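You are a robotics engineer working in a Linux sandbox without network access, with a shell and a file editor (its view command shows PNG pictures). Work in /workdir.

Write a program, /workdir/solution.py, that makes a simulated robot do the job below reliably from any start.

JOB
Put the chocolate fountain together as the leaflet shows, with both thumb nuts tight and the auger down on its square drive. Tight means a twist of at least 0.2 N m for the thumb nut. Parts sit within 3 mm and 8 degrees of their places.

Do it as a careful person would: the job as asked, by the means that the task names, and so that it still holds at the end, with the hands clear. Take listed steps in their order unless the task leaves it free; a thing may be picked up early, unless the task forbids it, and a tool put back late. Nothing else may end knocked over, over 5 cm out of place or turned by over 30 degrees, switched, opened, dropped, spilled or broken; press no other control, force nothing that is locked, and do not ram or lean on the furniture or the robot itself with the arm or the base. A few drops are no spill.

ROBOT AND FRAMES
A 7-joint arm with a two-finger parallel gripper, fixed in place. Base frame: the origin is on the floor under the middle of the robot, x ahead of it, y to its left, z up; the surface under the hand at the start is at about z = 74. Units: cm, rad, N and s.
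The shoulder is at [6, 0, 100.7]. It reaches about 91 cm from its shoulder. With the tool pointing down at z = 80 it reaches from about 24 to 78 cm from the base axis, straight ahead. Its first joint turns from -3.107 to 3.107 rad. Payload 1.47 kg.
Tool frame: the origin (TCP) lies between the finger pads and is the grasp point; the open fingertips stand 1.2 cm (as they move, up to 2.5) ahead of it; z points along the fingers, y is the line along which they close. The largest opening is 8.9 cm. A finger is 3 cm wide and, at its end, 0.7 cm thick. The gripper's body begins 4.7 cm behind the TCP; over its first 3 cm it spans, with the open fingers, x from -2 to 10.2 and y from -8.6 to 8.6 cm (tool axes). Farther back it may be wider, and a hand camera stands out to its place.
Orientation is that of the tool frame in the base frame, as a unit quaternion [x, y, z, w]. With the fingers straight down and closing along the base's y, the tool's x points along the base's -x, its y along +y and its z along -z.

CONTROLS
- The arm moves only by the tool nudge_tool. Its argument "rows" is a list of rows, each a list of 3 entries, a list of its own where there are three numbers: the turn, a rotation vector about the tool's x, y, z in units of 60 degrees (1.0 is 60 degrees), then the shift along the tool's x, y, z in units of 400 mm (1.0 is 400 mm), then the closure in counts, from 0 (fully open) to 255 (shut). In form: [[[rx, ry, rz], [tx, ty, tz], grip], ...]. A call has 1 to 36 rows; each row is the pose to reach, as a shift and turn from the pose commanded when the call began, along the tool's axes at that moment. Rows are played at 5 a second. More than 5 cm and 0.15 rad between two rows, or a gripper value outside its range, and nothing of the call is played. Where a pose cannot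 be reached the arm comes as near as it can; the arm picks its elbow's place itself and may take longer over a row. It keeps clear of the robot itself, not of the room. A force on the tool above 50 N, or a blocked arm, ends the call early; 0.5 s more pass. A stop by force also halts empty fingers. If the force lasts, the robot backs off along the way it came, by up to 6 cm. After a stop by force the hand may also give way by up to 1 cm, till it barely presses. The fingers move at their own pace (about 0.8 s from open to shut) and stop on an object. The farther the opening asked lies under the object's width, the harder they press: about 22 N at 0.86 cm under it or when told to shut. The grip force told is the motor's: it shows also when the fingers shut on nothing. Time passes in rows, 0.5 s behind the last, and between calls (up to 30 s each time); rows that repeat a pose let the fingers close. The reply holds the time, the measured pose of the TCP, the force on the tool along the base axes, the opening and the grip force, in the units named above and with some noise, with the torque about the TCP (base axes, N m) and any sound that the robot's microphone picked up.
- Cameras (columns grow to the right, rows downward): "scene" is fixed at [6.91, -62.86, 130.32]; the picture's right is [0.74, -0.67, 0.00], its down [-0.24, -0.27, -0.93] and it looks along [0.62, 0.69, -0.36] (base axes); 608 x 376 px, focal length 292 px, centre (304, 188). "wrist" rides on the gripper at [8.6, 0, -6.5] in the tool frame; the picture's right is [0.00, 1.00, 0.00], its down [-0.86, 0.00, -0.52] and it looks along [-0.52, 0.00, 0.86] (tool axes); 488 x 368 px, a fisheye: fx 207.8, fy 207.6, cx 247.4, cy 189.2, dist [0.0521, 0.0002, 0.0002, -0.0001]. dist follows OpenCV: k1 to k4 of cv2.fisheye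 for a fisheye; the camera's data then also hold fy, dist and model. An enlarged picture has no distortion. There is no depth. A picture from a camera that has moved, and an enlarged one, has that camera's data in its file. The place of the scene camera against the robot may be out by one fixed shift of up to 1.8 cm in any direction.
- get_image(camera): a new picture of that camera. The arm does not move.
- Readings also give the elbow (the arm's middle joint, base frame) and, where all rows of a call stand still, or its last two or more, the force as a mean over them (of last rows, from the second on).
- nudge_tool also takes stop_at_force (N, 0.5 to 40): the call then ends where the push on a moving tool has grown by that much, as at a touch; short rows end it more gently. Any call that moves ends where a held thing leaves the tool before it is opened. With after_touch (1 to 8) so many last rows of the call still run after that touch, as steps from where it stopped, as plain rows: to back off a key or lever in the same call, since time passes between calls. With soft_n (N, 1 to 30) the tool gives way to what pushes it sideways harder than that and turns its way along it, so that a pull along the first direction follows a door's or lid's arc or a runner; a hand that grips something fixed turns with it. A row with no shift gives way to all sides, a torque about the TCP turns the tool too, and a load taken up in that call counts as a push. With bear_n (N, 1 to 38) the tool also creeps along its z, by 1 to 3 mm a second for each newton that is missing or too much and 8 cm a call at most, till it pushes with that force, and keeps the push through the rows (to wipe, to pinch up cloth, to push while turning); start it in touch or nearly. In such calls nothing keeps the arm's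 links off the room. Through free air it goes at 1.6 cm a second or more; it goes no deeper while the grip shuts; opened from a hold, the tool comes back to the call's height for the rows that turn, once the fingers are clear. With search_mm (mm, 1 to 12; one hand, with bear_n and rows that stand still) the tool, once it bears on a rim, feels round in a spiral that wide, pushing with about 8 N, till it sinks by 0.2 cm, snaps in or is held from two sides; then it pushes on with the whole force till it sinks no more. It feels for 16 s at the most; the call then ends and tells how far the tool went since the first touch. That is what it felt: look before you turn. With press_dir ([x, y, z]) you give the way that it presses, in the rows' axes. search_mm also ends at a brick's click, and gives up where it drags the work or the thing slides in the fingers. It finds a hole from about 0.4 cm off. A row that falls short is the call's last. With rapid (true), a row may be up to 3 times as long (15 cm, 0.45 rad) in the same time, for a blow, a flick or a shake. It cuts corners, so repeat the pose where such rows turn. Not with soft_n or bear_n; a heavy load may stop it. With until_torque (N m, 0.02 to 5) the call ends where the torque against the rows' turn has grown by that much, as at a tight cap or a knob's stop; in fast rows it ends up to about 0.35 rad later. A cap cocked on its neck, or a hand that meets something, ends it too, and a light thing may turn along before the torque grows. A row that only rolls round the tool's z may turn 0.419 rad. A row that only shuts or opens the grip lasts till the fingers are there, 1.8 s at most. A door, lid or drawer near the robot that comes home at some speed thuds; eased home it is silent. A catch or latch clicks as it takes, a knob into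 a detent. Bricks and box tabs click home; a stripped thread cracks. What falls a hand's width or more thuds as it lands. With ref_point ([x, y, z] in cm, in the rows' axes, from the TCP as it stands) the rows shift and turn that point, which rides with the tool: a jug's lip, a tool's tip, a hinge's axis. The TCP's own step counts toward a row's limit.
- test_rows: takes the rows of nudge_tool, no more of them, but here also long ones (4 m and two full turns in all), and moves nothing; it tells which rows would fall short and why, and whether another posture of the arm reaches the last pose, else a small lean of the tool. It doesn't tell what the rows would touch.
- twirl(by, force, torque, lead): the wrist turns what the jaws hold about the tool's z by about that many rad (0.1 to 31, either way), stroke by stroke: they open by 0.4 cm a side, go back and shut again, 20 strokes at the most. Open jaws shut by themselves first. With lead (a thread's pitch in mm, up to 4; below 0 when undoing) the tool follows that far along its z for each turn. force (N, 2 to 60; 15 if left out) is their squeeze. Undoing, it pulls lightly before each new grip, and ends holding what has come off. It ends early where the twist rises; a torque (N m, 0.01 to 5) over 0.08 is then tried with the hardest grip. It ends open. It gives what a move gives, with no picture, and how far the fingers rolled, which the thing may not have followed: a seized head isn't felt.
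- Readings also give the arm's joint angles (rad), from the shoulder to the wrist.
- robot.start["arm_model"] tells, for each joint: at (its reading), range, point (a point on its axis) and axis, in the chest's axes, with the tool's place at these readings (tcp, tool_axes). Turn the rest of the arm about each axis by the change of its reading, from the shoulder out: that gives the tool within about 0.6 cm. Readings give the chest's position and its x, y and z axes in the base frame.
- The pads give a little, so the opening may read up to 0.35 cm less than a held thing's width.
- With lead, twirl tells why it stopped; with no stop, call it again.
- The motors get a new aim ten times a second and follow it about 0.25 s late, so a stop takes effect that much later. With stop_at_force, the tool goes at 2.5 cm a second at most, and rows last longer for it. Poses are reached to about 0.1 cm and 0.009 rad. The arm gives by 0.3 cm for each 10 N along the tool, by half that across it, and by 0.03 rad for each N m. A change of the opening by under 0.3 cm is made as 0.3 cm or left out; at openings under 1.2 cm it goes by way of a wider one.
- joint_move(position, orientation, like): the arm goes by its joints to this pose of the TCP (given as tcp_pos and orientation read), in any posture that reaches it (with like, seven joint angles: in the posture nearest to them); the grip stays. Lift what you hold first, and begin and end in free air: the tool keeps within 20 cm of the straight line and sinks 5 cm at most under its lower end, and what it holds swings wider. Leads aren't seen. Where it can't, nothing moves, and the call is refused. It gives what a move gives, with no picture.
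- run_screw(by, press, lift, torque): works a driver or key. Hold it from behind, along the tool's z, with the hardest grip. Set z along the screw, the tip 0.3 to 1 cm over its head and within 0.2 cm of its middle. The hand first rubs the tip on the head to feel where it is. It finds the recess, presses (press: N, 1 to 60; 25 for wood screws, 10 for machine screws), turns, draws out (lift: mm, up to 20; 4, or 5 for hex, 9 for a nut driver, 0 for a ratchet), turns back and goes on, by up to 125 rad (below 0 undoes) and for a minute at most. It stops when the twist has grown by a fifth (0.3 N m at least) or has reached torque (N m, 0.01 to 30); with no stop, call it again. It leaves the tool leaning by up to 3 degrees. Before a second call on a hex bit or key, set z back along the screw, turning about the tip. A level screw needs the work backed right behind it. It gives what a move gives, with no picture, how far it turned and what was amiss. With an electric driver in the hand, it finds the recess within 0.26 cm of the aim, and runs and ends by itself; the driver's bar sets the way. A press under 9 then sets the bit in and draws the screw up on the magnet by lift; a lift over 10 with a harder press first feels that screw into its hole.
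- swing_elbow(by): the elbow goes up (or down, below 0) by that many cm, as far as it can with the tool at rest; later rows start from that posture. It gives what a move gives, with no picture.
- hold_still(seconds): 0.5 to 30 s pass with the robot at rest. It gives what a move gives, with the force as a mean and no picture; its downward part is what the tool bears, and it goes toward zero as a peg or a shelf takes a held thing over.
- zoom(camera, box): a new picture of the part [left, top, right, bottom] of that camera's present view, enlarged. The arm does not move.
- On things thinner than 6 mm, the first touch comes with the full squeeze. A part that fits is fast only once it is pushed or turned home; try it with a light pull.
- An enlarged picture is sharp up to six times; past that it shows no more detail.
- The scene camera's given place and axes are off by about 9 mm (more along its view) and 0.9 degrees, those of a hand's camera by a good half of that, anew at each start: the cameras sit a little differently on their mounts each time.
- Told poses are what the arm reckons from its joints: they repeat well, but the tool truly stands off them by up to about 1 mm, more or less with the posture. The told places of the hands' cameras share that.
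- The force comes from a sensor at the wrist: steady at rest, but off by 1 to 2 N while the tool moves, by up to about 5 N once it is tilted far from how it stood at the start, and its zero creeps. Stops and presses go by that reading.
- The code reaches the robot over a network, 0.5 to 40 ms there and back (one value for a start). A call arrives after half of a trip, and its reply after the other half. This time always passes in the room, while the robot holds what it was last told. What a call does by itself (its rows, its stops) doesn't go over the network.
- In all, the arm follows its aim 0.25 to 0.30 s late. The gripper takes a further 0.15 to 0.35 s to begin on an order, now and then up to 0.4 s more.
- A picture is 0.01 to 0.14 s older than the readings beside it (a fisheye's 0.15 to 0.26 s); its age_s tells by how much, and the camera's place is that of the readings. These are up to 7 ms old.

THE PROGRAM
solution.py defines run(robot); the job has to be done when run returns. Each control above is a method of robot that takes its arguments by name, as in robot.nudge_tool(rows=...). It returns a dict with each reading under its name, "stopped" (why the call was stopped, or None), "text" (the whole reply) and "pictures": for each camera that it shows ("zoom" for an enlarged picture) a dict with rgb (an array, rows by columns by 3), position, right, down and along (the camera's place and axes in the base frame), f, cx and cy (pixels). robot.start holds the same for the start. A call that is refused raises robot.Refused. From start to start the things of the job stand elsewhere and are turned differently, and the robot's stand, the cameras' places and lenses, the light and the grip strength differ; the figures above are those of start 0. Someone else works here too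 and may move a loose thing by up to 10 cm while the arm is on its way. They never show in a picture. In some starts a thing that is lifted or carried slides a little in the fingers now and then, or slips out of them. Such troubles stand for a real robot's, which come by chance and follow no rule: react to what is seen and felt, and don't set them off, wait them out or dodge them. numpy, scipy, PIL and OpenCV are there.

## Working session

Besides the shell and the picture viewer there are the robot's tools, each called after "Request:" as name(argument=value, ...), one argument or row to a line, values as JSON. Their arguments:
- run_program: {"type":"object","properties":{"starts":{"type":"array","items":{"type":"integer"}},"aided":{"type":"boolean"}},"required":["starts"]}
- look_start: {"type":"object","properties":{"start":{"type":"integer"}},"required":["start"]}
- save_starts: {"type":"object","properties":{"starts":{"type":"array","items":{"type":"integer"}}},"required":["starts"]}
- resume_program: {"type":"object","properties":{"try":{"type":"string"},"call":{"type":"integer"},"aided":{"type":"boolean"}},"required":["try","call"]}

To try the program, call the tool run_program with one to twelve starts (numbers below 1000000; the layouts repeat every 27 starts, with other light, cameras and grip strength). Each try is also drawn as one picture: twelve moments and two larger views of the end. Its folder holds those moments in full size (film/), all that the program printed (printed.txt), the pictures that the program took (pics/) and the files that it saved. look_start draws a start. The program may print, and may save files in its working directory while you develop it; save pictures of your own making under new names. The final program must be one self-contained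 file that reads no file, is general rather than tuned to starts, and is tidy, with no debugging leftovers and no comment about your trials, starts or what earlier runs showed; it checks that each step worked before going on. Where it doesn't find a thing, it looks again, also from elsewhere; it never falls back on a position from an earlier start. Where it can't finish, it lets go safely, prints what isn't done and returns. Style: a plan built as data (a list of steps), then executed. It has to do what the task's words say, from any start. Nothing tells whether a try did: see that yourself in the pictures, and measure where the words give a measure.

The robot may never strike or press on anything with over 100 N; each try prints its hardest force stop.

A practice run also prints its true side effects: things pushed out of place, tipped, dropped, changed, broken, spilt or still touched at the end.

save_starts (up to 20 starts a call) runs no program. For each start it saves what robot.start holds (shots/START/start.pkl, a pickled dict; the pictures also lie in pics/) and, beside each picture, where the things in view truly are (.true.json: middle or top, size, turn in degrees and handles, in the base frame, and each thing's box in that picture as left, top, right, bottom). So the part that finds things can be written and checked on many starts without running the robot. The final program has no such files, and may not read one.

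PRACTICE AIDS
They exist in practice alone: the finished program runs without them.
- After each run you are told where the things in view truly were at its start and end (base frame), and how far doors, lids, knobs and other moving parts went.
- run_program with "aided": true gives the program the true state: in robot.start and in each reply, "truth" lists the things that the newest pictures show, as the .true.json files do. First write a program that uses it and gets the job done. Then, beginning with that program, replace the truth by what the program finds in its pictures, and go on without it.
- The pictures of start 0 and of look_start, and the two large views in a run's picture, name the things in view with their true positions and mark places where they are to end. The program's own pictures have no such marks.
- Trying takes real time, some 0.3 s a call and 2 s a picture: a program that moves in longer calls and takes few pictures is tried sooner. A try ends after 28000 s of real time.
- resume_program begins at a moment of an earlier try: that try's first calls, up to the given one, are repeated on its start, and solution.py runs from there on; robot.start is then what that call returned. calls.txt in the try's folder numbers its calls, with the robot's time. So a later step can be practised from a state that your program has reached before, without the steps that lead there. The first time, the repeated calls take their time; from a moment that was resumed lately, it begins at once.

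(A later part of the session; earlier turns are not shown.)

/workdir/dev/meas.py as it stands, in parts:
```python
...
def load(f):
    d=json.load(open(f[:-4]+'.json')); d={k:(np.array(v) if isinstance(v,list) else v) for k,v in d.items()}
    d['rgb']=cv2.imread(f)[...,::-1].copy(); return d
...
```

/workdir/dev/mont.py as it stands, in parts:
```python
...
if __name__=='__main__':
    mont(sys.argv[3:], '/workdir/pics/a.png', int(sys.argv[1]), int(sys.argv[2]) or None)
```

Request:
run_program(
  starts=[3,4,5,6,7,8,9,10,11,12,13,14],
  aided=true,
)

```text
start 3: the program ran to its end; ended at 66 s after 45 calls; force stops 0; side effects: none; picture: runs/011_start3/film.png
truly, at the start (base frame, cm): fountain base middle [64.2, -0.1, 78.9], turned -87.0 degrees; column bracket middle [70.8, -37.7, 75.8], turned 75.0 degrees; white auger middle [82.9, -15.0, 84.5], turned -89.0 degrees; steel column middle [63.9, -16.4, 82.5], turned 175.0 degrees; large tier middle [71.0, 21.3, 75.4], turned -91.0 degrees; black spacer middle [61.4, -31.4, 74.9], turned 11.0 degrees; medium tier middle [49.4, 23.5, 75.4], turned -177.0 degrees; black spacer middle [54.0, -16.2, 74.9], turned -88.0 degrees; small tier middle [51.0, -25.7, 75.4], turned -92.0 degrees; steel crown middle [60.5, 31.3, 75.5], turned -84.0 degrees; thumb nut middle [51.3, 36.7, 75.0], turned -4.0 degrees; thumb nut middle [76.5, 31.7, 75.0], turned 124.0 degrees; silver trophy middle [59.2, -40.2, 78.4], turned -91.0 degrees
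truly, at the end (base frame, cm): fountain base middle [64.2, -0.1, 78.9], turned -87.0 degrees; column bracket middle [64.0, -41.3, 75.8], turned 74.0 degrees; white auger middle [82.9, -15.0, 84.5], turned -89.0 degrees; steel column middle [63.9, -16.4, 82.5], turned 175.0 degrees; large tier middle [71.0, 21.3, 75.4], turned -91.0 degrees; black spacer middle [61.4, -31.4, 74.9], turned 11.0 degrees; medium tier middle [49.4, 23.5, 75.4], turned -177.0 degrees; black spacer middle [54.0, -16.2, 74.9], turned -88.0 degrees; small tier middle [51.0, -25.7, 75.4], turned -92.0 degrees; steel crown middle [60.5, 31.3, 75.5], turned -84.0 degrees; thumb nut middle [51.3, 36.7, 75.0], turned -4.0 degrees; thumb nut middle [76.5, 31.7, 75.0], turned 124.0 degrees; auger holder middle [82.9, -15.0, 75.5], turned -89.0 degrees; fountain leaflet middle [94.3, 12.6, 87.3], turned -86.0 degrees
14 things
   MOVED column bracket [ 70.8 -37.7  74. ] -> [ 64.  -41.3  74. ] tilt 0 t 45.0
   MOVED column bracket [ 64.05 -41.26  81.03] -> [ 64.  -41.3  74. ] tilt 0 t 51.0
   inhand lift [ 1.8  -0.04  6.8 ] tilt 0 w 0.0
   MOVED column bracket [58.93 -5.66 78.12] -> [ 64.  -41.3  74. ] tilt 0 t 58.5
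   inhand carried [-28.71 -18.53  12.06] tilt 0 w 0.0
SETBACK column bracket lost [64.04  0.13 89.21]
Traceback (most recent call last):
  File "solution.py", line 452, in run
    try: j.step(*st); break
         ~~~~~~^^^^^
  File "solution.py", line 401, in step
    pick,place=plan_transfer(A.kinematics,p,goal(),np.vstack([ob,s.wall]),carry)
    ^^^^^^^^^^
TypeError: cannot unpack non-iterable NoneType object

start 4: the program ran to its end; ended at 878 s after 296 calls; force stops 0; side effects: none; picture: runs/011_start4/film.png
truly, at the start (base frame, cm): fountain base middle [52.6, -2.7, 78.9], turned 70.0 degrees; column bracket middle [60.1, -29.6, 75.8], turned -87.0 degrees; white auger middle [72.0, -16.4, 84.5], turned -69.0 degrees; steel column middle [73.5, -38.3, 82.5], turned 71.0 degrees; large tier middle [71.0, 19.7, 75.4], turned 4.0 degrees; black spacer middle [48.5, -25.2, 74.9], turned -28.0 degrees; medium tier middle [73.9, -2.8, 75.4], turned 176.0 degrees; black spacer middle [60.8, -45.7, 74.9], turned -134.0 degrees; small tier middle [42.7, -35.9, 75.4], turned 144.0 degrees; steel crown middle [56.5, 21.5, 75.5], turned 178.0 degrees; thumb nut middle [51.6, 32.3, 75.0], turned -125.0 degrees; thumb nut middle [48.6, 24.2, 75.0], turned 63.0 degrees; silver trophy middle [52.5, -44.8, 78.4], turned -97.0 degrees; auger holder middle [72.0, -16.4, 75.5], turned -69.0 degrees
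truly, at the end (base frame, cm): fountain base middle [52.5, -2.3, 78.9], turned 75.0 degrees; white auger middle [52.5, -2.3, 91.3], turned -15.0 degrees; steel column middle [52.5, -2.3, 91.5], turned 105.0 degrees; large tier middle [52.5, -2.3, 88.0], turned -15.0 degrees; medium tier middle [52.5, -2.2, 92.6], turned 175.0 degrees; small tier middle [52.5, -2.2, 97.2], turned -175.0 degrees; steel crown middle [52.6, -2.3, 100.3], turned 156.0 degrees; thumb nut middle [54.1, 3.5, 82.9], turned -175.0 degrees; auger holder middle [72.0, -16.4, 75.5], turned -69.0 degrees
14 things
   column bracket w 4.68 left 0.03
   blocked 0.42179446449023317
   BEAR None [-0.56  0.49 -0.47] [1.0, -6.6, 4.7] ['the tool went since the first touch: [-0.56, 0.48, -0.08]']
   thumb nut w 2.57 left -0.05
   twirl 2 the twist at the wrist rose to [-0.57  0.53 -0.65]
   MOVED fountain base [52.6 -2.7 74. ] -> [52.5 -2.3 74. ] tilt 0 t 280.4
   MOVED column bracket [52.6 -2.7 81.4] -> [52.5 -2.3 81.4] tilt 0 t 280.4
   MOVED thumb nut [54.65  2.94 81.9 ] -> [54.1  3.5 81.9] tilt 0 t 280.4
   blocked 0.4417944644902292
   BEAR stopped in row 4: it sank and bears again, or is held from two sides; the commanded pose is now the measured one [-0.03 -0.03 -0.51] [-0.2, 0.2, 0.6] ['the tool went since the first touch: [-0.04, -0.01, -0.5]', 'stopped in row 4: it sank and bears again, or is held from two sides; the commanded pose is now the measured one']
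   thumb nut w 2.51 left -0.07
   twirl 2 the twist at the wrist rose to [-0.05  0.03 -0.64]
   white auger w 1.27 left -0.0
   steel column w 3.81 left 0.01
   large tier w 4.68 left -0.02
   black spacer w 4.53 left 0.05
   medium tier w 4.5 left -0.03
   black spacer w 4.59 left 0.01
   small tier w 4.5 left -0.0
   steel crown w 5.77 left 0.02
ALL DONE

start 5: the program ran to its end; ended at 851 s after 293 calls; force stops 0; side effects: none; picture: runs/011_start5/film.png
truly, at the start (base frame, cm): fountain base middle [52.6, 5.7, 78.9], turned 88.0 degrees; column bracket middle [62.4, -31.3, 75.8], turned 1.0 degrees; white auger middle [64.0, -15.4, 84.5], turned -89.0 degrees; steel column middle [73.9, -16.5, 82.5], turned -53.0 degrees; large tier middle [69.6, 32.3, 75.4], turned -119.0 degrees; black spacer middle [50.2, -13.1, 74.9], turned -72.0 degrees; medium tier middle [44.2, 25.6, 75.4], turned -94.0 degrees; black spacer middle [38.8, -11.8, 74.9], turned 69.0 degrees; small tier middle [42.0, -22.7, 75.4], turned 78.0 degrees; steel crown middle [45.6, 37.7, 75.5], turned -122.0 degrees; thumb nut middle [37.6, 44.4, 75.0], turned -48.0 degrees; thumb nut middle [36.2, 7.9, 75.0], turned -46.0 degrees
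truly, at the end (base frame, cm): fountain base middle [52.6, 5.7, 78.9], turned 88.0 degrees; column bracket middle [52.6, 5.7, 83.2], turned 88.0 degrees; white auger middle [52.6, 5.7, 91.3], turned -92.0 degrees; steel column middle [52.6, 5.6, 91.5], turned -32.0 degrees; large tier middle [52.6, 5.6, 88.0], turned -142.0 degrees; medium tier middle [52.6, 5.6, 92.6], turned -118.0 degrees; small tier middle [52.7, 5.6, 97.2], turned 118.0 degrees; steel crown middle [52.6, 5.6, 100.3], turned -151.0 degrees; thumb nut middle [52.8, 11.7, 82.9], turned -111.0 degrees; thumb nut middle [52.4, -0.3, 82.9], turned -130.0 degrees; auger holder middle [64.0, -15.4, 75.5], turned -89.0 degrees
14 things
   column bracket w 4.64 left 0.02
   thumb nut w 2.56 left -0.07
   twirl 2 the twist at the wrist rose to [-0.01 -0.04 -0.38]
   thumb nut w 2.41 left -0.03
   twirl 2 the twist at the wrist rose to [-0.01 -0.18 -0.71]
   white auger w 1.3 left 0.07
   steel column w 3.71 left -0.0
   large tier w 4.46 left -0.06
   black spacer w 4.46 left -0.01
   medium tier w 4.54 left 0.04
   black spacer w 4.64 left -0.07
   small tier w 4.68 left -0.03
   steel crown w 5.69 left 0.14
ALL DONE

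start 6: the program ran to its end; ended at 838 s after 292 calls; force stops 0; side effects: none; picture: runs/011_start6/film.png
truly, at the start (base frame, cm): fountain base middle [64.2, 12.2, 78.9], turned 91.0 degrees; column bracket middle [60.7, -10.6, 75.8], turned -102.0 degrees; white auger middle [71.4, -9.8, 84.5], turned -104.0 degrees; steel column middle [73.8, -19.9, 82.5], turned -139.0 degrees; large tier middle [62.8, 38.1, 75.4], turned -57.0 degrees; black spacer middle [43.4, 20.1, 74.9], turned 101.0 degrees; medium tier middle [42.3, 33.1, 75.4], turned 18.0 degrees; black spacer middle [45.6, 3.4, 74.9], turned -117.0 degrees; small tier middle [44.4, -14.0, 75.4], turned -135.0 degrees; steel crown middle [45.8, 46.6, 75.5], turned -40.0 degrees; thumb nut middle [46.4, 12.5, 75.0], turned 141.0 degrees; thumb nut middle [41.3, 13.0, 75.0], turned 93.0 degrees
truly, at the end (base frame, cm): fountain base middle [64.2, 12.2, 78.9], turned 91.0 degrees; column bracket middle [64.2, 12.2, 83.2], turned -89.0 degrees; white auger middle [64.2, 12.2, 91.3], turned -89.0 degrees; steel column middle [64.2, 12.1, 91.5], turned -120.0 degrees; large tier middle [64.3, 12.1, 88.0], turned -74.0 degrees; medium tier middle [64.3, 12.2, 92.6], turned -11.0 degrees; small tier middle [64.1, 12.1, 97.2], turned -109.0 degrees; steel crown middle [64.3, 12.1, 100.3], turned -79.0 degrees; thumb nut middle [64.1, 18.2, 82.9], turned 61.0 degrees; thumb nut middle [64.3, 6.2, 82.9], turned 95.0 degrees; fountain leaflet middle [94.6, 14.6, 87.3], turned -80.0 degrees; auger holder middle [71.4, -9.8, 75.5], turned -104.0 degrees
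14 things
   column bracket w 4.65 left -0.06
   thumb nut w 2.52 left -0.01
   twirl 2 the twist at the wrist rose to [-0.01 -0.05 -0.45]
   thumb nut w 2.35 left 0.01
   twirl 2 the twist at the wrist rose to [ 0.   -0.13 -0.43]
   white auger w 1.29 left 0.04
   steel column w 3.72 left -0.0
   large tier w 4.59 left -0.01
   black spacer w 4.68 left 0.04
   medium tier w 4.48 left -0.09
   black spacer w 4.48 left -0.03
   inhand lift [ 0.01  0.16 -0.05] tilt 0 w 4.48
   inhand carried [ 0.09 -0.14  0.07] tilt 0 w 4.48
   small tier w 4.48 left -0.01
   steel crown w 5.71 left 0.06
ALL DONE

start 7: the program ran to its end; ended at 873 s after 294 calls; force stops 0; side effects: none; picture: runs/011_start7/film.png
truly, at the start (base frame, cm): fountain base middle [51.9, 15.4, 78.9], turned -83.0 degrees; column bracket middle [73.2, -19.0, 75.8], turned -62.0 degrees; white auger middle [69.2, -4.5, 84.5], turned -54.0 degrees; steel column middle [66.6, 25.9, 82.5], turned 68.0 degrees; large tier middle [63.5, 38.5, 75.4], turned 1.0 degrees; black spacer middle [70.7, 6.0, 74.9], turned 129.0 degrees; medium tier middle [45.8, 36.4, 75.4], turned 2.0 degrees; black spacer middle [43.5, -17.0, 74.9], turned 40.0 degrees; small tier middle [49.3, -5.4, 75.4], turned -56.0 degrees; steel crown middle [51.0, 49.9, 75.5], turned -86.0 degrees; thumb nut middle [39.9, 51.3, 75.0], turned 84.0 degrees; thumb nut middle [33.4, 46.6, 75.0], turned -145.0 degrees; auger holder middle [69.2, -4.5, 75.5], turned -54.0 degrees; silver trophy middle [53.9, -24.2, 78.4], turned -83.0 degrees
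truly, at the end (base frame, cm): fountain base middle [51.8, 15.4, 78.9], turned -83.0 degrees; white auger middle [51.9, 15.4, 91.3], turned 7.0 degrees; steel column middle [51.9, 15.4, 91.5], turned 68.0 degrees; large tier middle [51.8, 15.4, 88.0], turned -13.0 degrees; medium tier middle [52.0, 15.4, 92.6], turned -9.0 degrees; small tier middle [51.9, 15.4, 97.2], turned -33.0 degrees; steel crown middle [51.9, 15.4, 100.3], turned -113.0 degrees; thumb nut middle [51.1, 21.3, 82.9], turned 155.0 degrees
14 things
   blocked 1.4373294887512742
   BEAR stopped in row 4: it sank and bears again, or is held from two sides; the commanded pose is now the measured one [ 0.    0.03 -1.45] [-0.4, -0.6, 1.1] ['the tool went since the first touch: [-0.01, 0.02, 0.03]', 'stopped in row 4: it sank and bears again, or is held from two sides; the commanded pose is now the measured one']
   column bracket w 4.67 left -0.01
   thumb nut w 2.43 left -0.01
   twirl 2 the twist at the wrist rose to [ 0.06 -0.08 -0.57]
   thumb nut w 2.51 left -0.01
   twirl 2 the twist at the wrist rose to [ 0.03 -0.01 -0.32]
   white auger w 1.27 left -0.01
   steel column w 3.81 left -0.08
   large tier w 4.67 left 0.03
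   black spacer w 4.64 left -0.1
   inhand lift [-0.07 -0.01  0.14] tilt 1 w 4.51
   medium tier w 4.51 left -0.1
   black spacer w 4.48 left -0.03
   small tier w 4.67 left -0.0
   steel crown w 5.75 left 0.11
ALL DONE

start 8: the program ran to its end; ended at 835 s after 292 calls; force stops 0; side effects: none; picture: runs/011_start8/film.png
truly, at the start (base frame, cm): fountain base middle [49.8, 18.4, 78.9], turned -84.0 degrees; column bracket middle [51.8, -5.2, 75.8], turned -84.0 degrees; white auger middle [64.9, -2.9, 84.5], turned -80.0 degrees; steel column middle [71.1, 4.9, 82.5], turned 5.0 degrees; large tier middle [56.0, 40.2, 75.4], turned -83.0 degrees; black spacer middle [40.2, -1.9, 74.9], turned -104.0 degrees; medium tier middle [40.2, 38.4, 75.4], turned 178.0 degrees; black spacer middle [68.1, 14.0, 74.9], turned 83.0 degrees; small tier middle [40.2, -13.0, 75.4], turned 50.0 degrees; steel crown middle [40.8, 50.2, 75.5], turned -103.0 degrees; thumb nut middle [29.4, 43.7, 75.0], turned -101.0 degrees; thumb nut middle [64.3, 21.1, 75.0], turned -36.0 degrees; auger holder middle [64.9, -2.9, 75.5], turned -80.0 degrees
truly, at the end (base frame, cm): fountain base middle [49.8, 18.4, 78.9], turned -84.0 degrees; column bracket middle [49.8, 18.5, 83.2], turned -84.0 degrees; white auger middle [49.8, 18.4, 91.3], turned -85.0 degrees; steel column middle [49.8, 18.4, 91.5], turned 25.0 degrees; large tier middle [49.8, 18.5, 88.0], turned -94.0 degrees; medium tier middle [49.8, 18.3, 92.6], turned 156.0 degrees; small tier middle [49.8, 18.4, 97.2], turned 86.0 degrees; steel crown middle [49.8, 18.4, 100.3], turned -134.0 degrees; thumb nut middle [50.5, 12.4, 82.9], turned -170.0 degrees; thumb nut middle [49.1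, 24.4, 82.9], turned 32.0 degrees
14 things
   column bracket w 4.64 left 0.04
   thumb nut w 2.4 left -0.03
   twirl 2 the twist at the wrist rose to [-0.06  0.05 -0.62]
   thumb nut w 2.56 left -0.05
   twirl 2 the twist at the wrist rose to [ 0.05 -0.03 -0.4 ]
   white auger w 1.28 left -0.07
   steel column w 3.72 left -0.03
   large tier w 4.56 left 0.04
   black spacer w 4.67 left 0.05
   medium tier w 4.67 left 0.01
   black spacer w 4.48 left -0.0
   small tier w 4.48 left -0.03
   steel crown w 5.55 left 0.14
ALL DONE

start 9: the program ran to its end; ended at 924 s after 312 calls; force stops 0; side effects: none; picture: runs/011_start9/film.png
truly, at the start (base frame, cm): fountain base middle [61.6, 8.2, 78.9], turned 91.0 degrees; column bracket middle [73.4, -23.8, 75.8], turned 55.0 degrees; white auger middle [70.5, -9.0, 84.5], turned -110.0 degrees; steel column middle [51.9, -18.7, 82.5], turned -175.0 degrees; large tier middle [69.5, 30.6, 75.4], turned -17.0 degrees; black spacer middle [42.0, -6.2, 74.9], turned -116.0 degrees; medium tier middle [48.6, 27.8, 75.4], turned -102.0 degrees; black spacer middle [41.2, 3.0, 74.9], turned -62.0 degrees; small tier middle [37.4, -27.2, 75.4], turned -13.0 degrees; steel crown middle [47.3, 39.5, 75.5], turned -82.0 degrees; thumb nut middle [40.0, 41.1, 75.0], turned 134.0 degrees; thumb nut middle [56.5, 40.8, 75.0], turned 48.0 degrees; silver trophy middle [51.0, -30.3, 78.4], turned -89.0 degrees
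truly, at the end (base frame, cm): fountain base middle [61.6, 8.3, 78.9], turned 91.0 degrees; column bracket middle [61.5, 8.2, 83.2], turned 91.0 degrees; white auger middle [61.6, 8.2, 91.3], turned -89.0 degrees; steel column middle [61.5, 8.2, 91.5], turned -149.0 degrees; large tier middle [61.6, 8.1, 88.0], turned -37.0 degrees; medium tier middle [61.5, 8.1, 92.6], turned -129.0 degrees; black spacer middle [61.5, 8.2, 94.9], turned -80.0 degrees; small tier middle [61.6, 8.2, 97.2], turned 21.0 degrees; steel crown middle [61.5, 8.2, 100.3], turned -118.0 degrees; thumb nut middle [61.5, 14.3, 82.9], turned 47.0 degrees; thumb nut middle [61.7, 2.3, 82.9], turned -9.0 degrees; fountain leaflet middle [90.3, 12.4, 87.3], turned -89.0 degrees; auger holder middle [70.5, -9.0, 75.5], turned -110.0 degrees
14 things
   blocked 1.5275547334652373
   BEAR stopped in row 4: it sank and bears again, or is held from two sides; the commanded pose is now the measured one [-0.18 -0.06 -1.54] [-0.1, 0.6, 0.5] ['the tool went since the first touch: [-0.19, -0.03, 0.01]', 'stopped in row 4: it sank and bears again, or is held from two sides; the commanded pose is now the measured one']
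   column bracket w 4.64 left -0.01
   thumb nut w 2.48 left 0.0
   twirl 2 the twist at the wrist rose to [-0.05 -0.03 -0.49]
   thumb nut w 2.52 left -0.01
   twirl 2 the twist at the wrist rose to [-0.05 -0.02 -0.45]
   white auger w 1.28 left 0.1
   steel column w 3.72 left -0.01
   large tier w 4.56 left -0.0
   black spacer w 4.64 left 0.02
   medium tier w 4.68 left -0.07
   black spacer w 4.52 left -0.01
   MOVED small tier [ 37.4 -27.2  74. ] -> [ 43.9 -33.9  74. ] tilt 0 t 808.4
   MOVED small tier [ 43.83 -33.9   81.01] -> [ 43.9 -33.9  74. ] tilt 0 t 814.5
   inhand lift [4.9  0.   5.01] tilt 0 w 0.0
   MOVED small tier [ 70.88   8.1  101.2 ] -> [ 43.9 -33.9  74. ] tilt 0 t 822.8
   inhand carried [ 54.47   3.14 -15.98] tilt 0 w 0.0
SETBACK small tier lost [ 61.09   7.45 112.66]
   small tier w 4.52 left -0.0
   steel crown w 5.56 left 0.13
ALL DONE

start 10: the program ran to its end; ended at 736 s after 241 calls; force stops 0; side effects: none; picture: runs/011_start10/film.png
truly, at the start (base frame, cm): fountain base middle [45.2, -1.9, 78.9], turned -96.0 degrees; column bracket middle [60.6, -29.5, 75.8], turned 168.0 degrees; white auger middle [57.7, -19.1, 84.5], turned -91.0 degrees; steel column middle [61.3, -10.7, 82.5], turned -162.0 degrees; large tier middle [55.3, 19.9, 75.4], turned -98.0 degrees; black spacer middle [46.7, -19.0, 74.9], turned -160.0 degrees; medium tier middle [38.7, 21.5, 75.4], turned -90.0 degrees; black spacer middle [64.3, -38.0, 74.9], turned 141.0 degrees; small tier middle [43.8, -30.9, 75.4], turned -84.0 degrees; steel crown middle [49.4, 33.1, 75.5], turned 179.0 degrees; thumb nut middle [58.2, 33.1, 75.0], turned -31.0 degrees; thumb nut middle [41.1, 32.8, 75.0], turned -91.0 degrees
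truly, at the end (base frame, cm): fountain base middle [45.2, -1.9, 78.9], turned -96.0 degrees; column bracket middle [45.2, -1.9, 83.2], turned -96.0 degrees; white auger middle [45.2, -1.9, 91.3], turned -96.0 degrees; steel column middle [45.2, -1.9, 91.5], turned -155.0 degrees; large tier middle [45.2, -2.0, 88.0], turned -86.0 degrees; black spacer middle [45.2, -1.9, 90.3], turned -136.0 degrees; medium tier middle [45.2, -1.9, 92.6], turned -126.0 degrees; black spacer middle [59.1, -41.9, 76.2], turned 80.0 degrees; small tier middle [43.8, -30.9, 75.4], turned -84.0 degrees; steel crown middle [49.4, 33.1, 75.5], turned 179.0 degrees; thumb nut middle [44.6, -7.9, 82.9], turned -92.0 degrees; silver trophy middle [42.8, -40.9, 78.4], turned -93.0 degrees; auger holder middle [57.7, -19.1, 75.5], turned -91.0 degrees
14 things
   column bracket w 4.65 left -0.05
   thumb nut w 2.41 left -0.02
   twirl 2 the twist at the wrist rose to [-0.02 -0.05 -0.59]
   blocked 0.4617944644902394
   BEAR stopped in row 4: it sank and bears again, or is held from two sides; the commanded pose is now the measured one [-0.11  0.03 -0.48] [-0.1, 0.2, -0.1] ['the tool went since the first touch: [-0.1, -0.01, -0.49]', 'stopped in row 4: it sank and bears again, or is held from two sides; the commanded pose is now the measured one']
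   thumb nut w 2.57 left -0.02
   twirl 2 the twist at the wrist rose to [-0.06 -0.07 -0.46]
   white auger w 1.29 left 0.03
   steel column w 3.8 left -0.0
   MOVED large tier [55.34 19.94 81.  ] -> [55.3 20.  80.5] tilt 2 t 577.7
   inhand lift [ 0.39 -0.05  0.31] tilt 2 w 4.49
   inhand carried [ 0.03  0.08 -0.01] tilt 2 w 4.49
   large tier w 4.49 left -0.21
   black spacer w 4.65 left -0.01
   medium tier w 4.69 left -0.06
   STOP stopped in row 10: the held thing left the tool; the commanded pose is now the measured one [ 0.08 -0.08 -0.35] [-0.5, 0.5, -0.8]
SETBACK black spacer the hand was stopped on its way [ 60.29 -36.52 110.89]
   MOVED black spacer [ 64.3 -38.1  80.9] -> [ 59.1 -41.9  73.3] tilt 90 t 735.7
Traceback (most recent call last):
  File "solution.py", line 452, in run
    try: j.step(*st); break
         ~~~~~~^^^^^
  File "solution.py", line 396, in step
    if getattr(p,'tilt',0)>10: raise RuntimeError('tipped')
                               ^^^^^^^^^^^^^^^^^^^^^^^^^^^^
RuntimeError: tipped

start 11: the program ran to its end; ended at 569 s after 153 calls; force stops 0; side effects: cf column is still touched; picture: runs/011_start11/film.png
truly, at the start (base frame, cm): fountain base middle [53.4, 13.2, 78.9], turned -89.0 degrees; column bracket middle [61.6, -16.7, 75.8], turned -78.0 degrees; white auger middle [74.4, -3.5, 84.5], turned -95.0 degrees; steel column middle [73.5, -21.9, 82.5], turned 3.0 degrees; large tier middle [62.2, 35.8, 75.4], turned -93.0 degrees; black spacer middle [70.2, 7.5, 74.9], turned -86.0 degrees; medium tier middle [44.8, 38.1, 75.4], turned 16.0 degrees; black spacer middle [51.0, -8.6, 74.9], turned -83.0 degrees; small tier middle [43.9, -18.4, 75.4], turned 18.0 degrees; steel crown middle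 [57.7, 48.1, 75.5], turned -179.0 degrees; thumb nut middle [42.5, 50.9, 75.0], turned -116.0 degrees; thumb nut middle [47.0, 28.2, 75.0], turned -1.0 degrees
truly, at the end (base frame, cm): fountain base middle [53.3, 13.1, 78.9], turned -89.0 degrees; column bracket middle [53.3, 13.1, 83.2], turned -90.0 degrees; white auger middle [53.3, 13.1, 91.3], turned -89.0 degrees; steel column middle [53.3, 13.1, 91.5], turned 26.0 degrees; large tier middle [62.2, 35.8, 75.4], turned -93.0 degrees; black spacer middle [70.2, 7.5, 74.9], turned -86.0 degrees; medium tier middle [44.8, 38.1, 75.4], turned 16.0 degrees; black spacer middle [51.0, -8.6, 74.9], turned -83.0 degrees; small tier middle [43.9, -18.4, 75.4], turned 18.0 degrees; steel crown middle [57.7, 48.1, 75.5], turned -179.0 degrees; thumb nut middle [53.4, 7.1, 82.9], turned -176.0 degrees; thumb nut middle [53.2, 19.1, 82.9], turned -26.0 degrees; auger holder middle [74.4, -3.5, 75.5], turned -95.0 degrees; fountain leaflet middle [89.9, 25.4, 87.3], turned -92.0 degrees
14 things
   inhand lift [0.05 0.14 0.03] tilt 0 w 4.63
   inhand carried [-0.11 -0.22 -0.01] tilt 0 w 4.63
   column bracket w 4.63 left 0.01
   thumb nut w 2.35 left -0.08
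   twirl 2 the twist at the wrist rose to [-0.25  0.26 -1.17]
   thumb nut w 2.52 left 0.0
   twirl 2 the twist at the wrist rose to [ 0.03  0.27 -1.  ]
   inhand lift [-0.   -0.17 -0.01] tilt 1 w 1.27
   white auger w 1.27 left 0.03
   inhand carried [-0.22 -0.09  0.15] tilt 0 w 3.67
   blocked 0.5059372770626993
   BEAR None [ 0.04  0.04 -0.12] [0.1, -0.7, 3.4] ['the tool went since the first touch: [0.05, 0.05, -0.09]']
   steel column w 3.72 left 0.38
Traceback (most recent call last):
  File "solution.py", line 452, in run
    try: j.step(*st); break
         ~~~~~~^^^^^
  File "solution.py", line 434, in step
    if left>.35: s.look('stuck'); s.zoom('stuck',g.foot+UP*(left+1),5); raise RuntimeError('stuck')
                                                                        ^^^^^^^^^^^^^^^^^^^^^^^^^^^
RuntimeError: stuck

start 12: the program ran to its end; ended at 838 s after 287 calls; force stops 0; side effects: none; picture: runs/011_start12/film.png
truly, at the start (base frame, cm): fountain base middle [37.6, 22.6, 78.9], turned -84.0 degrees; column bracket middle [51.2, -10.3, 75.8], turned 53.0 degrees; white auger middle [55.3, 5.2, 84.5], turned -110.0 degrees; steel column middle [65.2, 4.1, 82.5], turned 46.0 degrees; large tier middle [52.0, 47.8, 75.4], turned -95.0 degrees; black spacer middle [53.9, 24.2, 74.9], turned -66.0 degrees; medium tier middle [23.7, 44.5, 75.4], turned -28.0 degrees; black spacer middle [43.7, 5.7, 74.9], turned 66.0 degrees; small tier middle [23.6, -3.4, 75.4], turned 159.0 degrees; steel crown middle [36.9, 56.5, 75.5], turned -160.0 degrees; thumb nut middle [37.9, 49.7, 75.0], turned 129.0 degrees; thumb nut middle [28.2, 56.9, 75.0], turned -73.0 degrees; auger holder middle [55.3, 5.2, 75.5], turned -110.0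 degrees; silver trophy middle [37.9, -16.4, 78.4], turned -86.0 degrees
truly, at the end (base frame, cm): fountain base middle [37.6, 22.6, 78.9], turned -84.0 degrees; column bracket middle [37.6, 22.7, 83.2], turned 96.0 degrees; white auger middle [37.6, 22.6, 91.3], turned -85.0 degrees; steel column middle [37.6, 22.6, 91.5], turned 78.0 degrees; large tier middle [37.7, 22.7, 88.0], turned -124.0 degrees; medium tier middle [37.6, 22.6, 92.6], turned -64.0 degrees; black spacer middle [37.6, 22.6, 94.9], turned 86.0 degrees; small tier middle [37.6, 22.6, 97.2], turned 173.0 degrees; steel crown middle [57.8, 12.8, 76.5], turned -22.0 degrees; thumb nut middle [36.9, 28.6, 82.9], turned -148.0 degrees; fountain leaflet middle [75.2, 31.6, 87.3], turned -90.0 degrees
14 things
   column bracket w 4.64 left 0.04
   blocked 0.5317944644902326
   BEAR stopped in row 4: it sank and bears again, or is held from two sides; the commanded pose is now the measured one [-0.09  0.01 -0.5 ] [0.3, 0.4, -0.1] ['the tool went since the first touch: [-0.07, -0.02, -0.5]', 'stopped in row 4: it sank and bears again, or is held from two sides; the commanded pose is now the measured one']
   thumb nut w 2.44 left 0.03
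   twirl 2 the twist at the wrist rose to [-0.07 -0.06 -0.27]
   thumb nut w 2.55 left 0.02
   twirl 2 the twist at the wrist rose to [-0.01 -0.05 -0.62]
   white auger w 1.28 left -0.07
   steel column w 3.81 left 0.03
   large tier w 4.69 left -0.09
   black spacer w 4.64 left -0.08
   medium tier w 4.49 left -0.06
   black spacer w 4.69 left -0.01
   small tier w 4.69 left -0.03
   STOP stopped in row 7: the held thing left the tool; the commanded pose is now the measured one [ 0.43 14.48 -0.03] [0.5, -0.3, 0.4]
SETBACK steel crown the hand was stopped on its way [ 37.5   37.81 112.44]
   MOVED steel crown [36.9 56.6 80.9] -> [57.8 12.8 72.6] tilt 80 t 837.5
Traceback (most recent call last):
  File "solution.py", line 452, in run
    try: j.step(*st); break
         ~~~~~~^^^^^
  File "solution.py", line 396, in step
    if getattr(p,'tilt',0)>10: raise RuntimeError('tipped')
                               ^^^^^^^^^^^^^^^^^^^^^^^^^^^^
RuntimeError: tipped

start 13: the program ran to its end; ended at 619 s after 179 calls; force stops 0; side effects: none; picture: runs/011_start13/film.png
truly, at the start (base frame, cm): fountain base middle [46.4, 2.5, 78.9], turned 80.0 degrees; column bracket middle [49.9, -23.4, 75.8], turned -78.0 degrees; white auger middle [60.3, -15.7, 84.5], turned -93.0 degrees; steel column middle [65.9, -29.1, 82.5], turned 70.0 degrees; large tier middle [56.7, 27.8, 75.4], turned -76.0 degrees; black spacer middle [64.6, -3.4, 74.9], turned 111.0 degrees; medium tier middle [38.5, 26.7, 75.4], turned -100.0 degrees; black spacer middle [66.5, 11.2, 74.9], turned -160.0 degrees; small tier middle [40.0, -19.1, 75.4], turned 88.0 degrees; steel crown middle [42.4, 38.4, 75.5], turned -83.0 degrees; thumb nut middle [35.4, 37.2,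 75.0], turned -127.0 degrees; thumb nut middle [54.1, 40.1, 75.0], turned -115.0 degrees; auger holder middle [60.3, -15.7, 75.5], turned -93.0 degrees; silver trophy middle [46.6, -37.3, 78.4], turned -89.0 degrees
truly, at the end (base frame, cm): fountain base middle [46.4, 2.5, 78.9], turned 81.0 degrees; column bracket middle [46.4, 2.5, 83.2], turned -99.0 degrees; white auger middle [46.4, 2.4, 91.3], turned -99.0 degrees; steel column middle [46.4, 2.5, 91.5], turned 101.0 degrees; large tier middle [46.3, 2.5, 88.0], turned -89.0 degrees; black spacer middle [64.6, -3.4, 74.9], turned 111.0 degrees; medium tier middle [38.5, 26.7, 75.4], turned -100.0 degrees; black spacer middle [66.5, 11.2, 74.9], turned -160.0 degrees; small tier middle [40.0, -19.1, 75.4], turned 88.0 degrees; steel crown middle [42.4, 38.4, 75.5], turned -83.0 degrees; thumb nut middle [47.4, 8.4, 82.9], turned 105.0 degrees; auger holder middle [60.3, -15.7, 75.5], turned -93.0 degrees; fountain leaflet middle [85.2, 5.3, 87.3], turned -94.0 degrees
14 things
   column bracket w 4.64 left -0.01
   thumb nut w 2.56 left -0.02
   twirl 2 the twist at the wrist rose to [-0.04 -0.08 -0.59]
   blocked 0.5217944644902275
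   BEAR stopped in row 4: it sank and bears again, or is held from two sides; the commanded pose is now the measured one [-0.09  0.04 -0.5 ] [0.2, -0.1, 0.4] ['the tool went since the first touch: [-0.12, 0.06, -0.53]', 'stopped in row 4: it sank and bears again, or is held from two sides; the commanded pose is now the measured one']
   thumb nut w 2.48 left 0.02
   twirl 2 the twist at the wrist rose to [-0.15 -0.15 -0.48]
   white auger w 1.28 left -0.01
   steel column w 3.72 left -0.02
   large tier w 4.48 left -0.03
Traceback (most recent call last):
  File "solution.py", line 452, in run
    try: j.step(*st); break
         ~~~~~~^^^^^
  File "solution.py", line 401, in step
    pick,place=plan_transfer(A.kinematics,p,goal(),np.vstack([ob,s.wall]),carry)
    ^^^^^^^^^^
TypeError: cannot unpack non-iterable NoneType object

start 14: the program ran to its end; ended at 850 s after 293 calls; force stops 0; side effects: none; picture: runs/011_start14/film.png
truly, at the start (base frame, cm): fountain base middle [49.2, 9.9, 78.9], turned -88.0 degrees; column bracket middle [51.2, -13.1, 75.8], turned -101.0 degrees; white auger middle [69.4, -0.7, 84.5], turned -98.0 degrees; steel column middle [61.6, -22.1, 82.5], turned -150.0 degrees; large tier middle [57.6, 30.5, 75.4], turned -88.0 degrees; black spacer middle [62.2, -14.2, 74.9], turned 130.0 degrees; medium tier middle [38.7, 30.0, 75.4], turned -75.0 degrees; black spacer middle [33.5, 4.5, 74.9], turned 109.0 degrees; small tier middle [39.0, -13.7, 75.4], turned 59.0 degrees; steel crown middle [59.0, 44.1, 75.5], turned 169.0 degrees; thumb nut middle [40.1, 42.7, 75.0], turned -89.0 degrees; thumb nut middle [52.4, 41.8, 75.0], turned 30.0 degrees; auger holder middle [69.4, -0.7, 75.5], turned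 -98.0 degrees
truly, at the end (base frame, cm): fountain base middle [49.2, 9.9, 78.9], turned -88.0 degrees; column bracket middle [49.2, 10.0, 83.2], turned -89.0 degrees; white auger middle [49.2, 9.9, 91.3], turned -88.0 degrees; steel column middle [49.2, 9.9, 91.5], turned -118.0 degrees; large tier middle [49.2, 9.8, 88.0], turned -107.0 degrees; medium tier middle [49.3, 9.9, 92.6], turned -99.0 degrees; small tier middle [49.2, 9.9, 97.2], turned 92.0 degrees; steel crown middle [49.1, 9.9, 100.3], turned 144.0 degrees; thumb nut middle [49.0, 15.9, 82.9], turned -97.0 degrees; auger holder middle [69.4, -0.7, 75.5], turned -98.0 degrees
14 things
   column bracket w 4.64 left 0.04
   thumb nut w 2.56 left -0.01
   twirl 2 the twist at the wrist rose to [ 0.01  0.02 -0.53]
   inhand carried [-0.11 -0.1   0.04] tilt 0 w 2.53
   thumb nut w 2.53 left -0.1
   twirl 2 the twist at the wrist rose to [-0.01 -0.01 -0.68]
   white auger w 1.28 left 0.02
   steel column w 3.81 left -0.01
   large tier w 4.51 left -0.05
   black spacer w 4.67 left -0.08
   elbow off [ 3.33 -1.73 -0.44] [0.5  0.11 0.19]
   medium tier w 4.54 left 0.01
   black spacer w 4.61 left -0.01
   small tier w 4.48 left -0.03
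   steel crown w 5.6 left 0.07
ALL DONE
```

```bash
cd /workdir; cat > dev/data.py <<'EOF'
import pickle,glob,cv2,numpy as np
def logs(run):
    L=[e for f in sorted(glob.glob(f'/workdir/runs/{run}/log*.pkl')) for e in pickle.load(open(f,'rb'))]
    for e in L: e['pic']['rgb']=cv2.imdecode(e['pic']['png'],1)
    return L
RUNS=['010_start1','010_start2']+[f'011_start{i}' for i in range(3,15)]
def tile(ims, cols, size=None, out='/workdir/pics/a.png', tags=None):
    if size: ims=[cv2.resize(i,None,fx=size/max(i.shape[:2]),fy=size/max(i.shape[:2]),interpolation=cv2.INTER_AREA) for i in ims]
    h=max(i.shape[0] for i in ims); w=max(i.shape[1] for i in ims)
    M=np.zeros((h*((len(ims)+cols-1)//cols), w*cols, 3), np.uint8)
    for k,i in enumerate(ims):
        M[k//cols*h:k//cols*h+i.shape[0], k%cols*w:k%cols*w+i.shape[1]]=i
        if tags: cv2.putText(M,str(tags[k]),(k%cols*w+2,k//cols*h+12),0,.42,(255,0,255),1)
    cv2.imwrite(out, M[...,::-1])
EOF
cd dev; python3 -c "
from data import *
L=logs('011_start7')
S=[e for e in L if e['tag']=='survey']
tile([e['pic']['rgb'] for e in S],4)
print({t['name'] for e in L for t in e['truth']})
S=[e for e in L if e['pic'].get('model')!='fisheye' and 'survey' not in e['tag'] and not any(k in e['tag'] for k in ('medium','small'))]
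seen=set(); S=[e for e in S if not (e['tag'] in seen or seen.add(e['tag']))]
tile([e['pic']['rgb'] for e in S],8,235,'/workdir/pics/b.png',[e['tag'] for e in S])
"
```

```text
{'column bracket', 'auger holder', 'large tier', 'black spacer', 'green t-shirt', 'thumb nut', 'silver trophy', 'white auger', 'steel crown', 'medium tier', 'fountain leaflet', 'small tier', 'fountain base', 'steel column'}
```

View /workdir/pics/a.png

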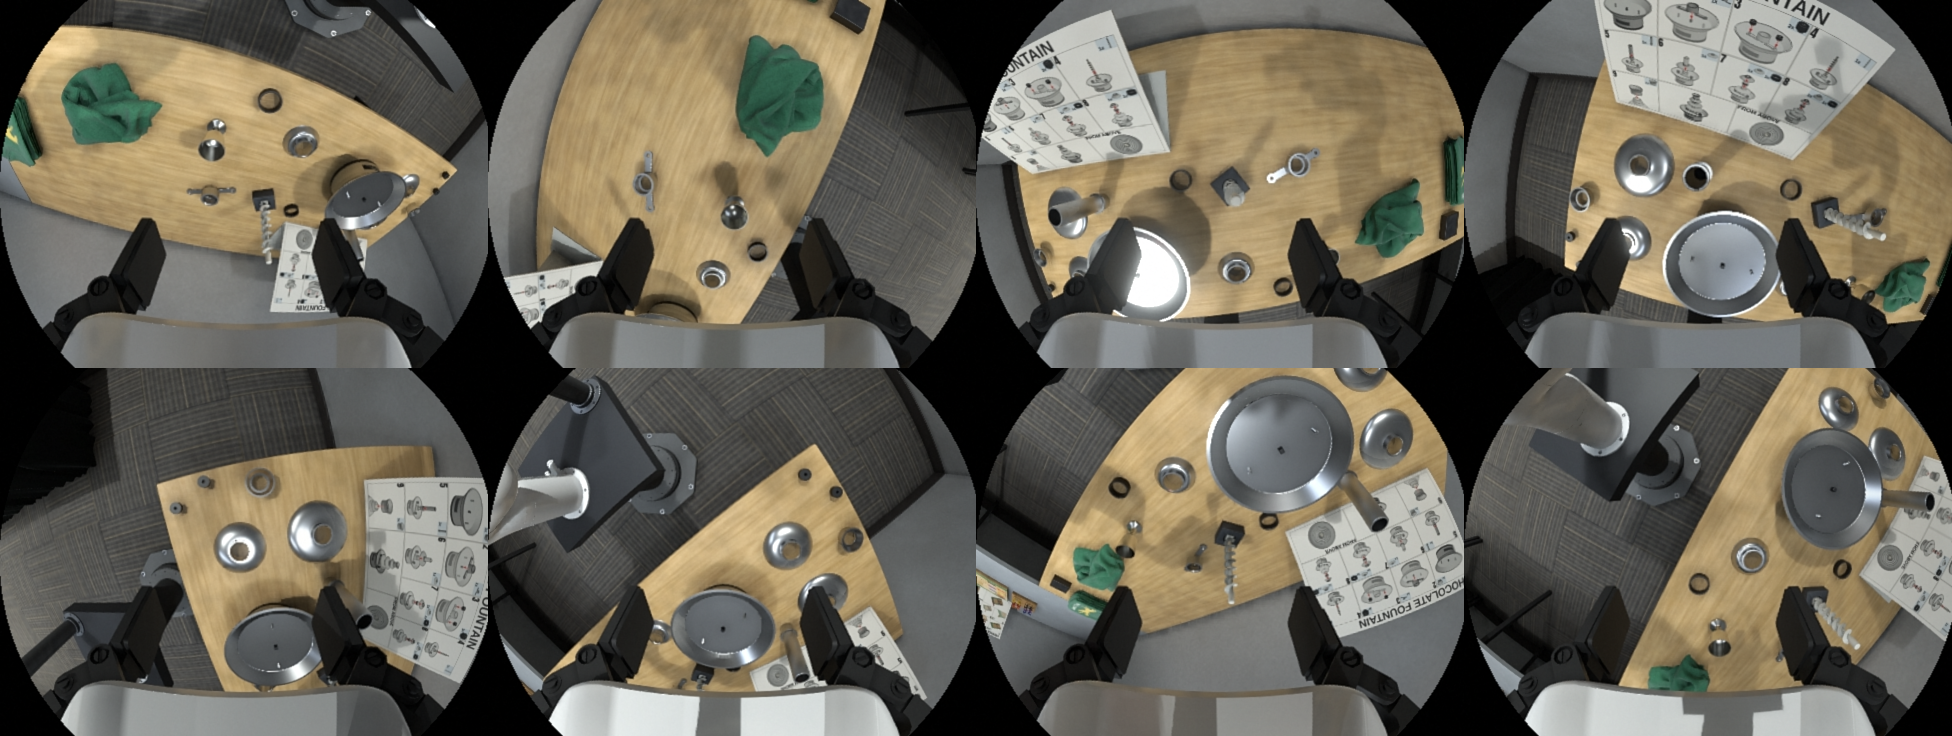

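View /workdir/pics/b.png

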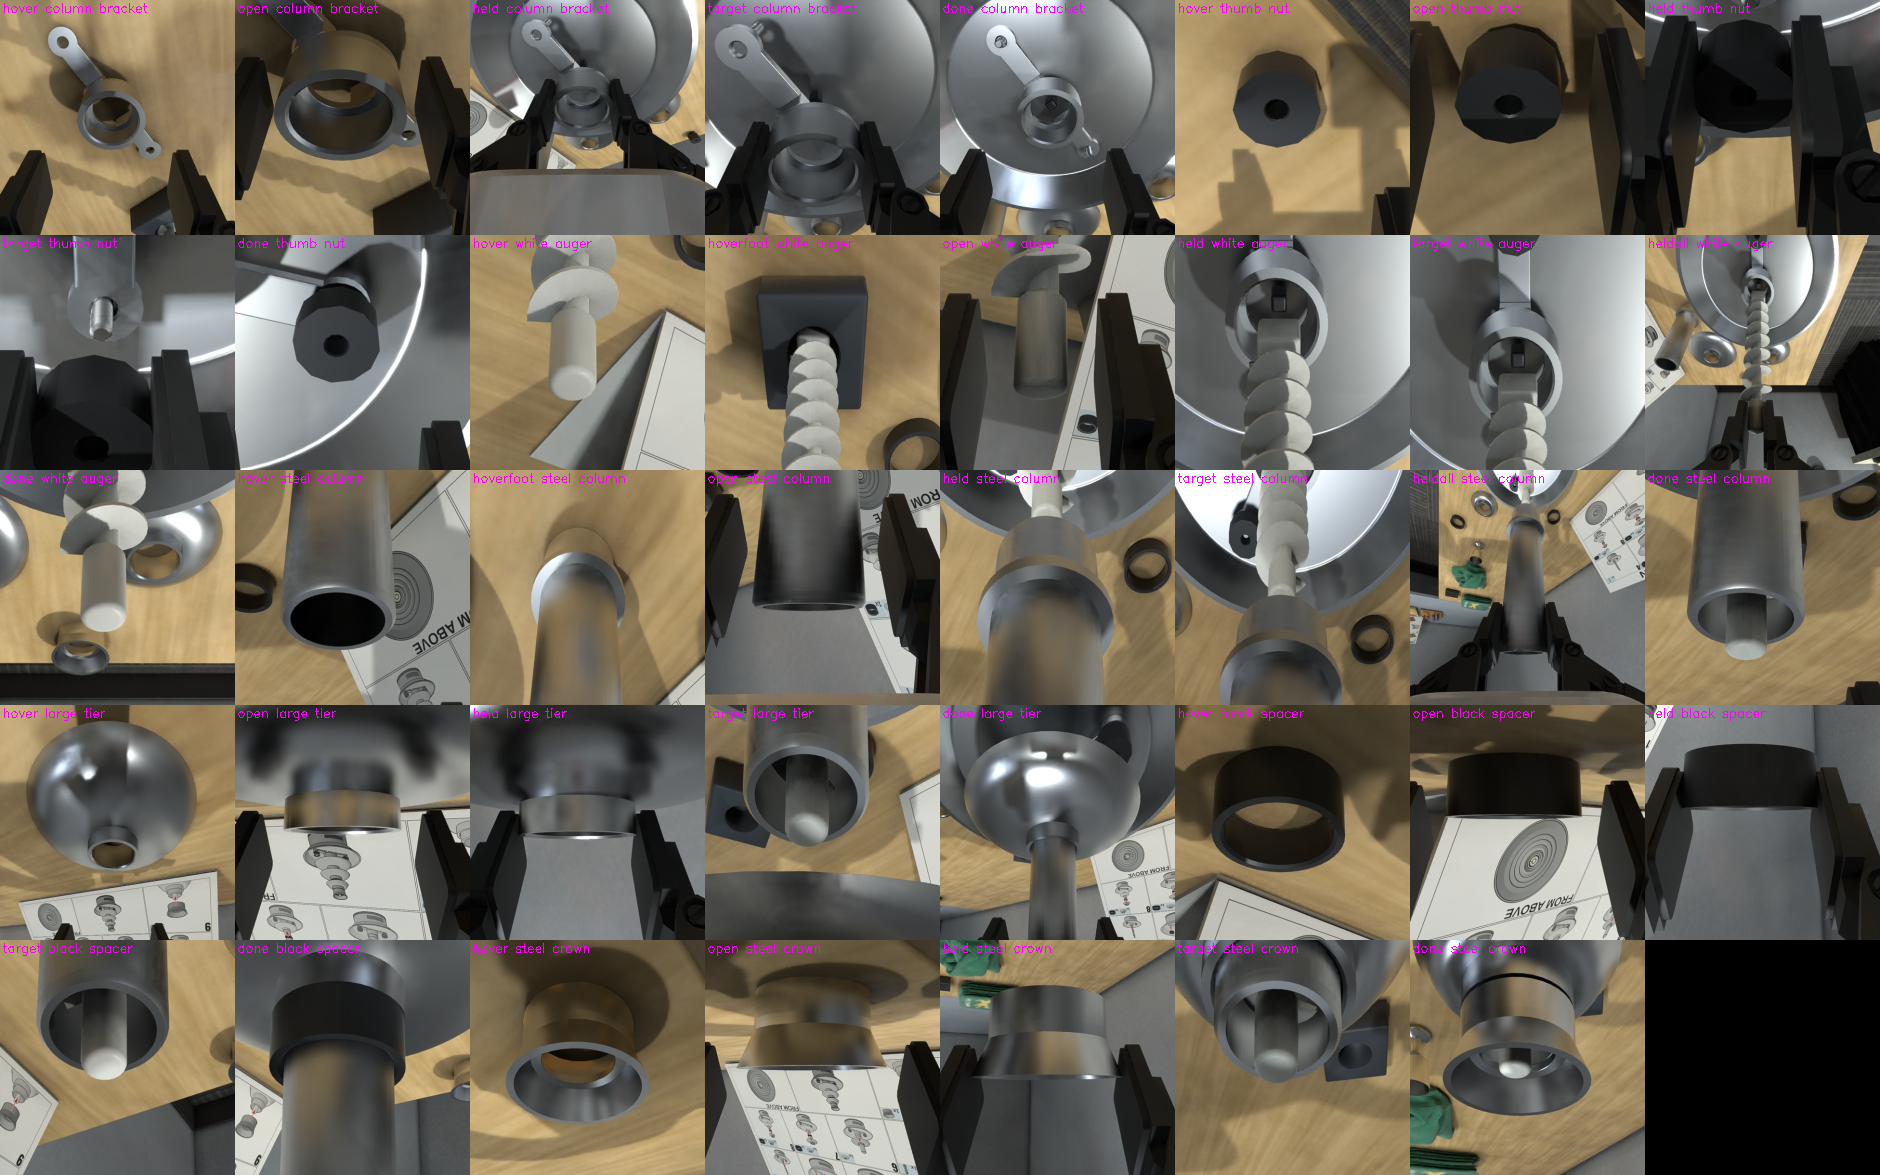

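```bash
cd /workdir/dev; python3 -c "
from data import *
for r in RUNS:
    L=logs(r); T={t['name']:t for e in L for t in e['truth']}
    print(r,[(T[k]['centre'],T[k]['size'],T[k]['yaw'],T[k]['tilt'],T[k]['foot_top_z']) for k in ('fountain leaflet','green t-shirt') if k in T])
ims=[]
for r in ('011_start10','011_start12'):
    L=logs(r); ims+=[e['pic']['rgb'] for e in L if 'lost' in e['tag']]
L=logs('011_start3'); ims+=[e['pic']['rgb'] for e in L if 'lift' in e['tag']]
for r in ('011_start10','011_start12','011_start5'):
    L=logs(r); ims+=[e['pic']['rgb'] for e in L if e['tag'] in ('hover white auger','held white auger','held steel column') and 'model' not in e['pic']]
tile(ims,6,320)
"
```

```text
Traceback (most recent call last):
  File "<string>", line 5, in <module>
    print(r,[(T[k]['centre'],T[k]['size'],T[k]['yaw'],T[k]['tilt'],T[k]['foot_top_z']) for k in ('fountain leaflet','green t-shirt') if k in T])
                             ~~~~^^^^^^^^
KeyError: 'size'
```

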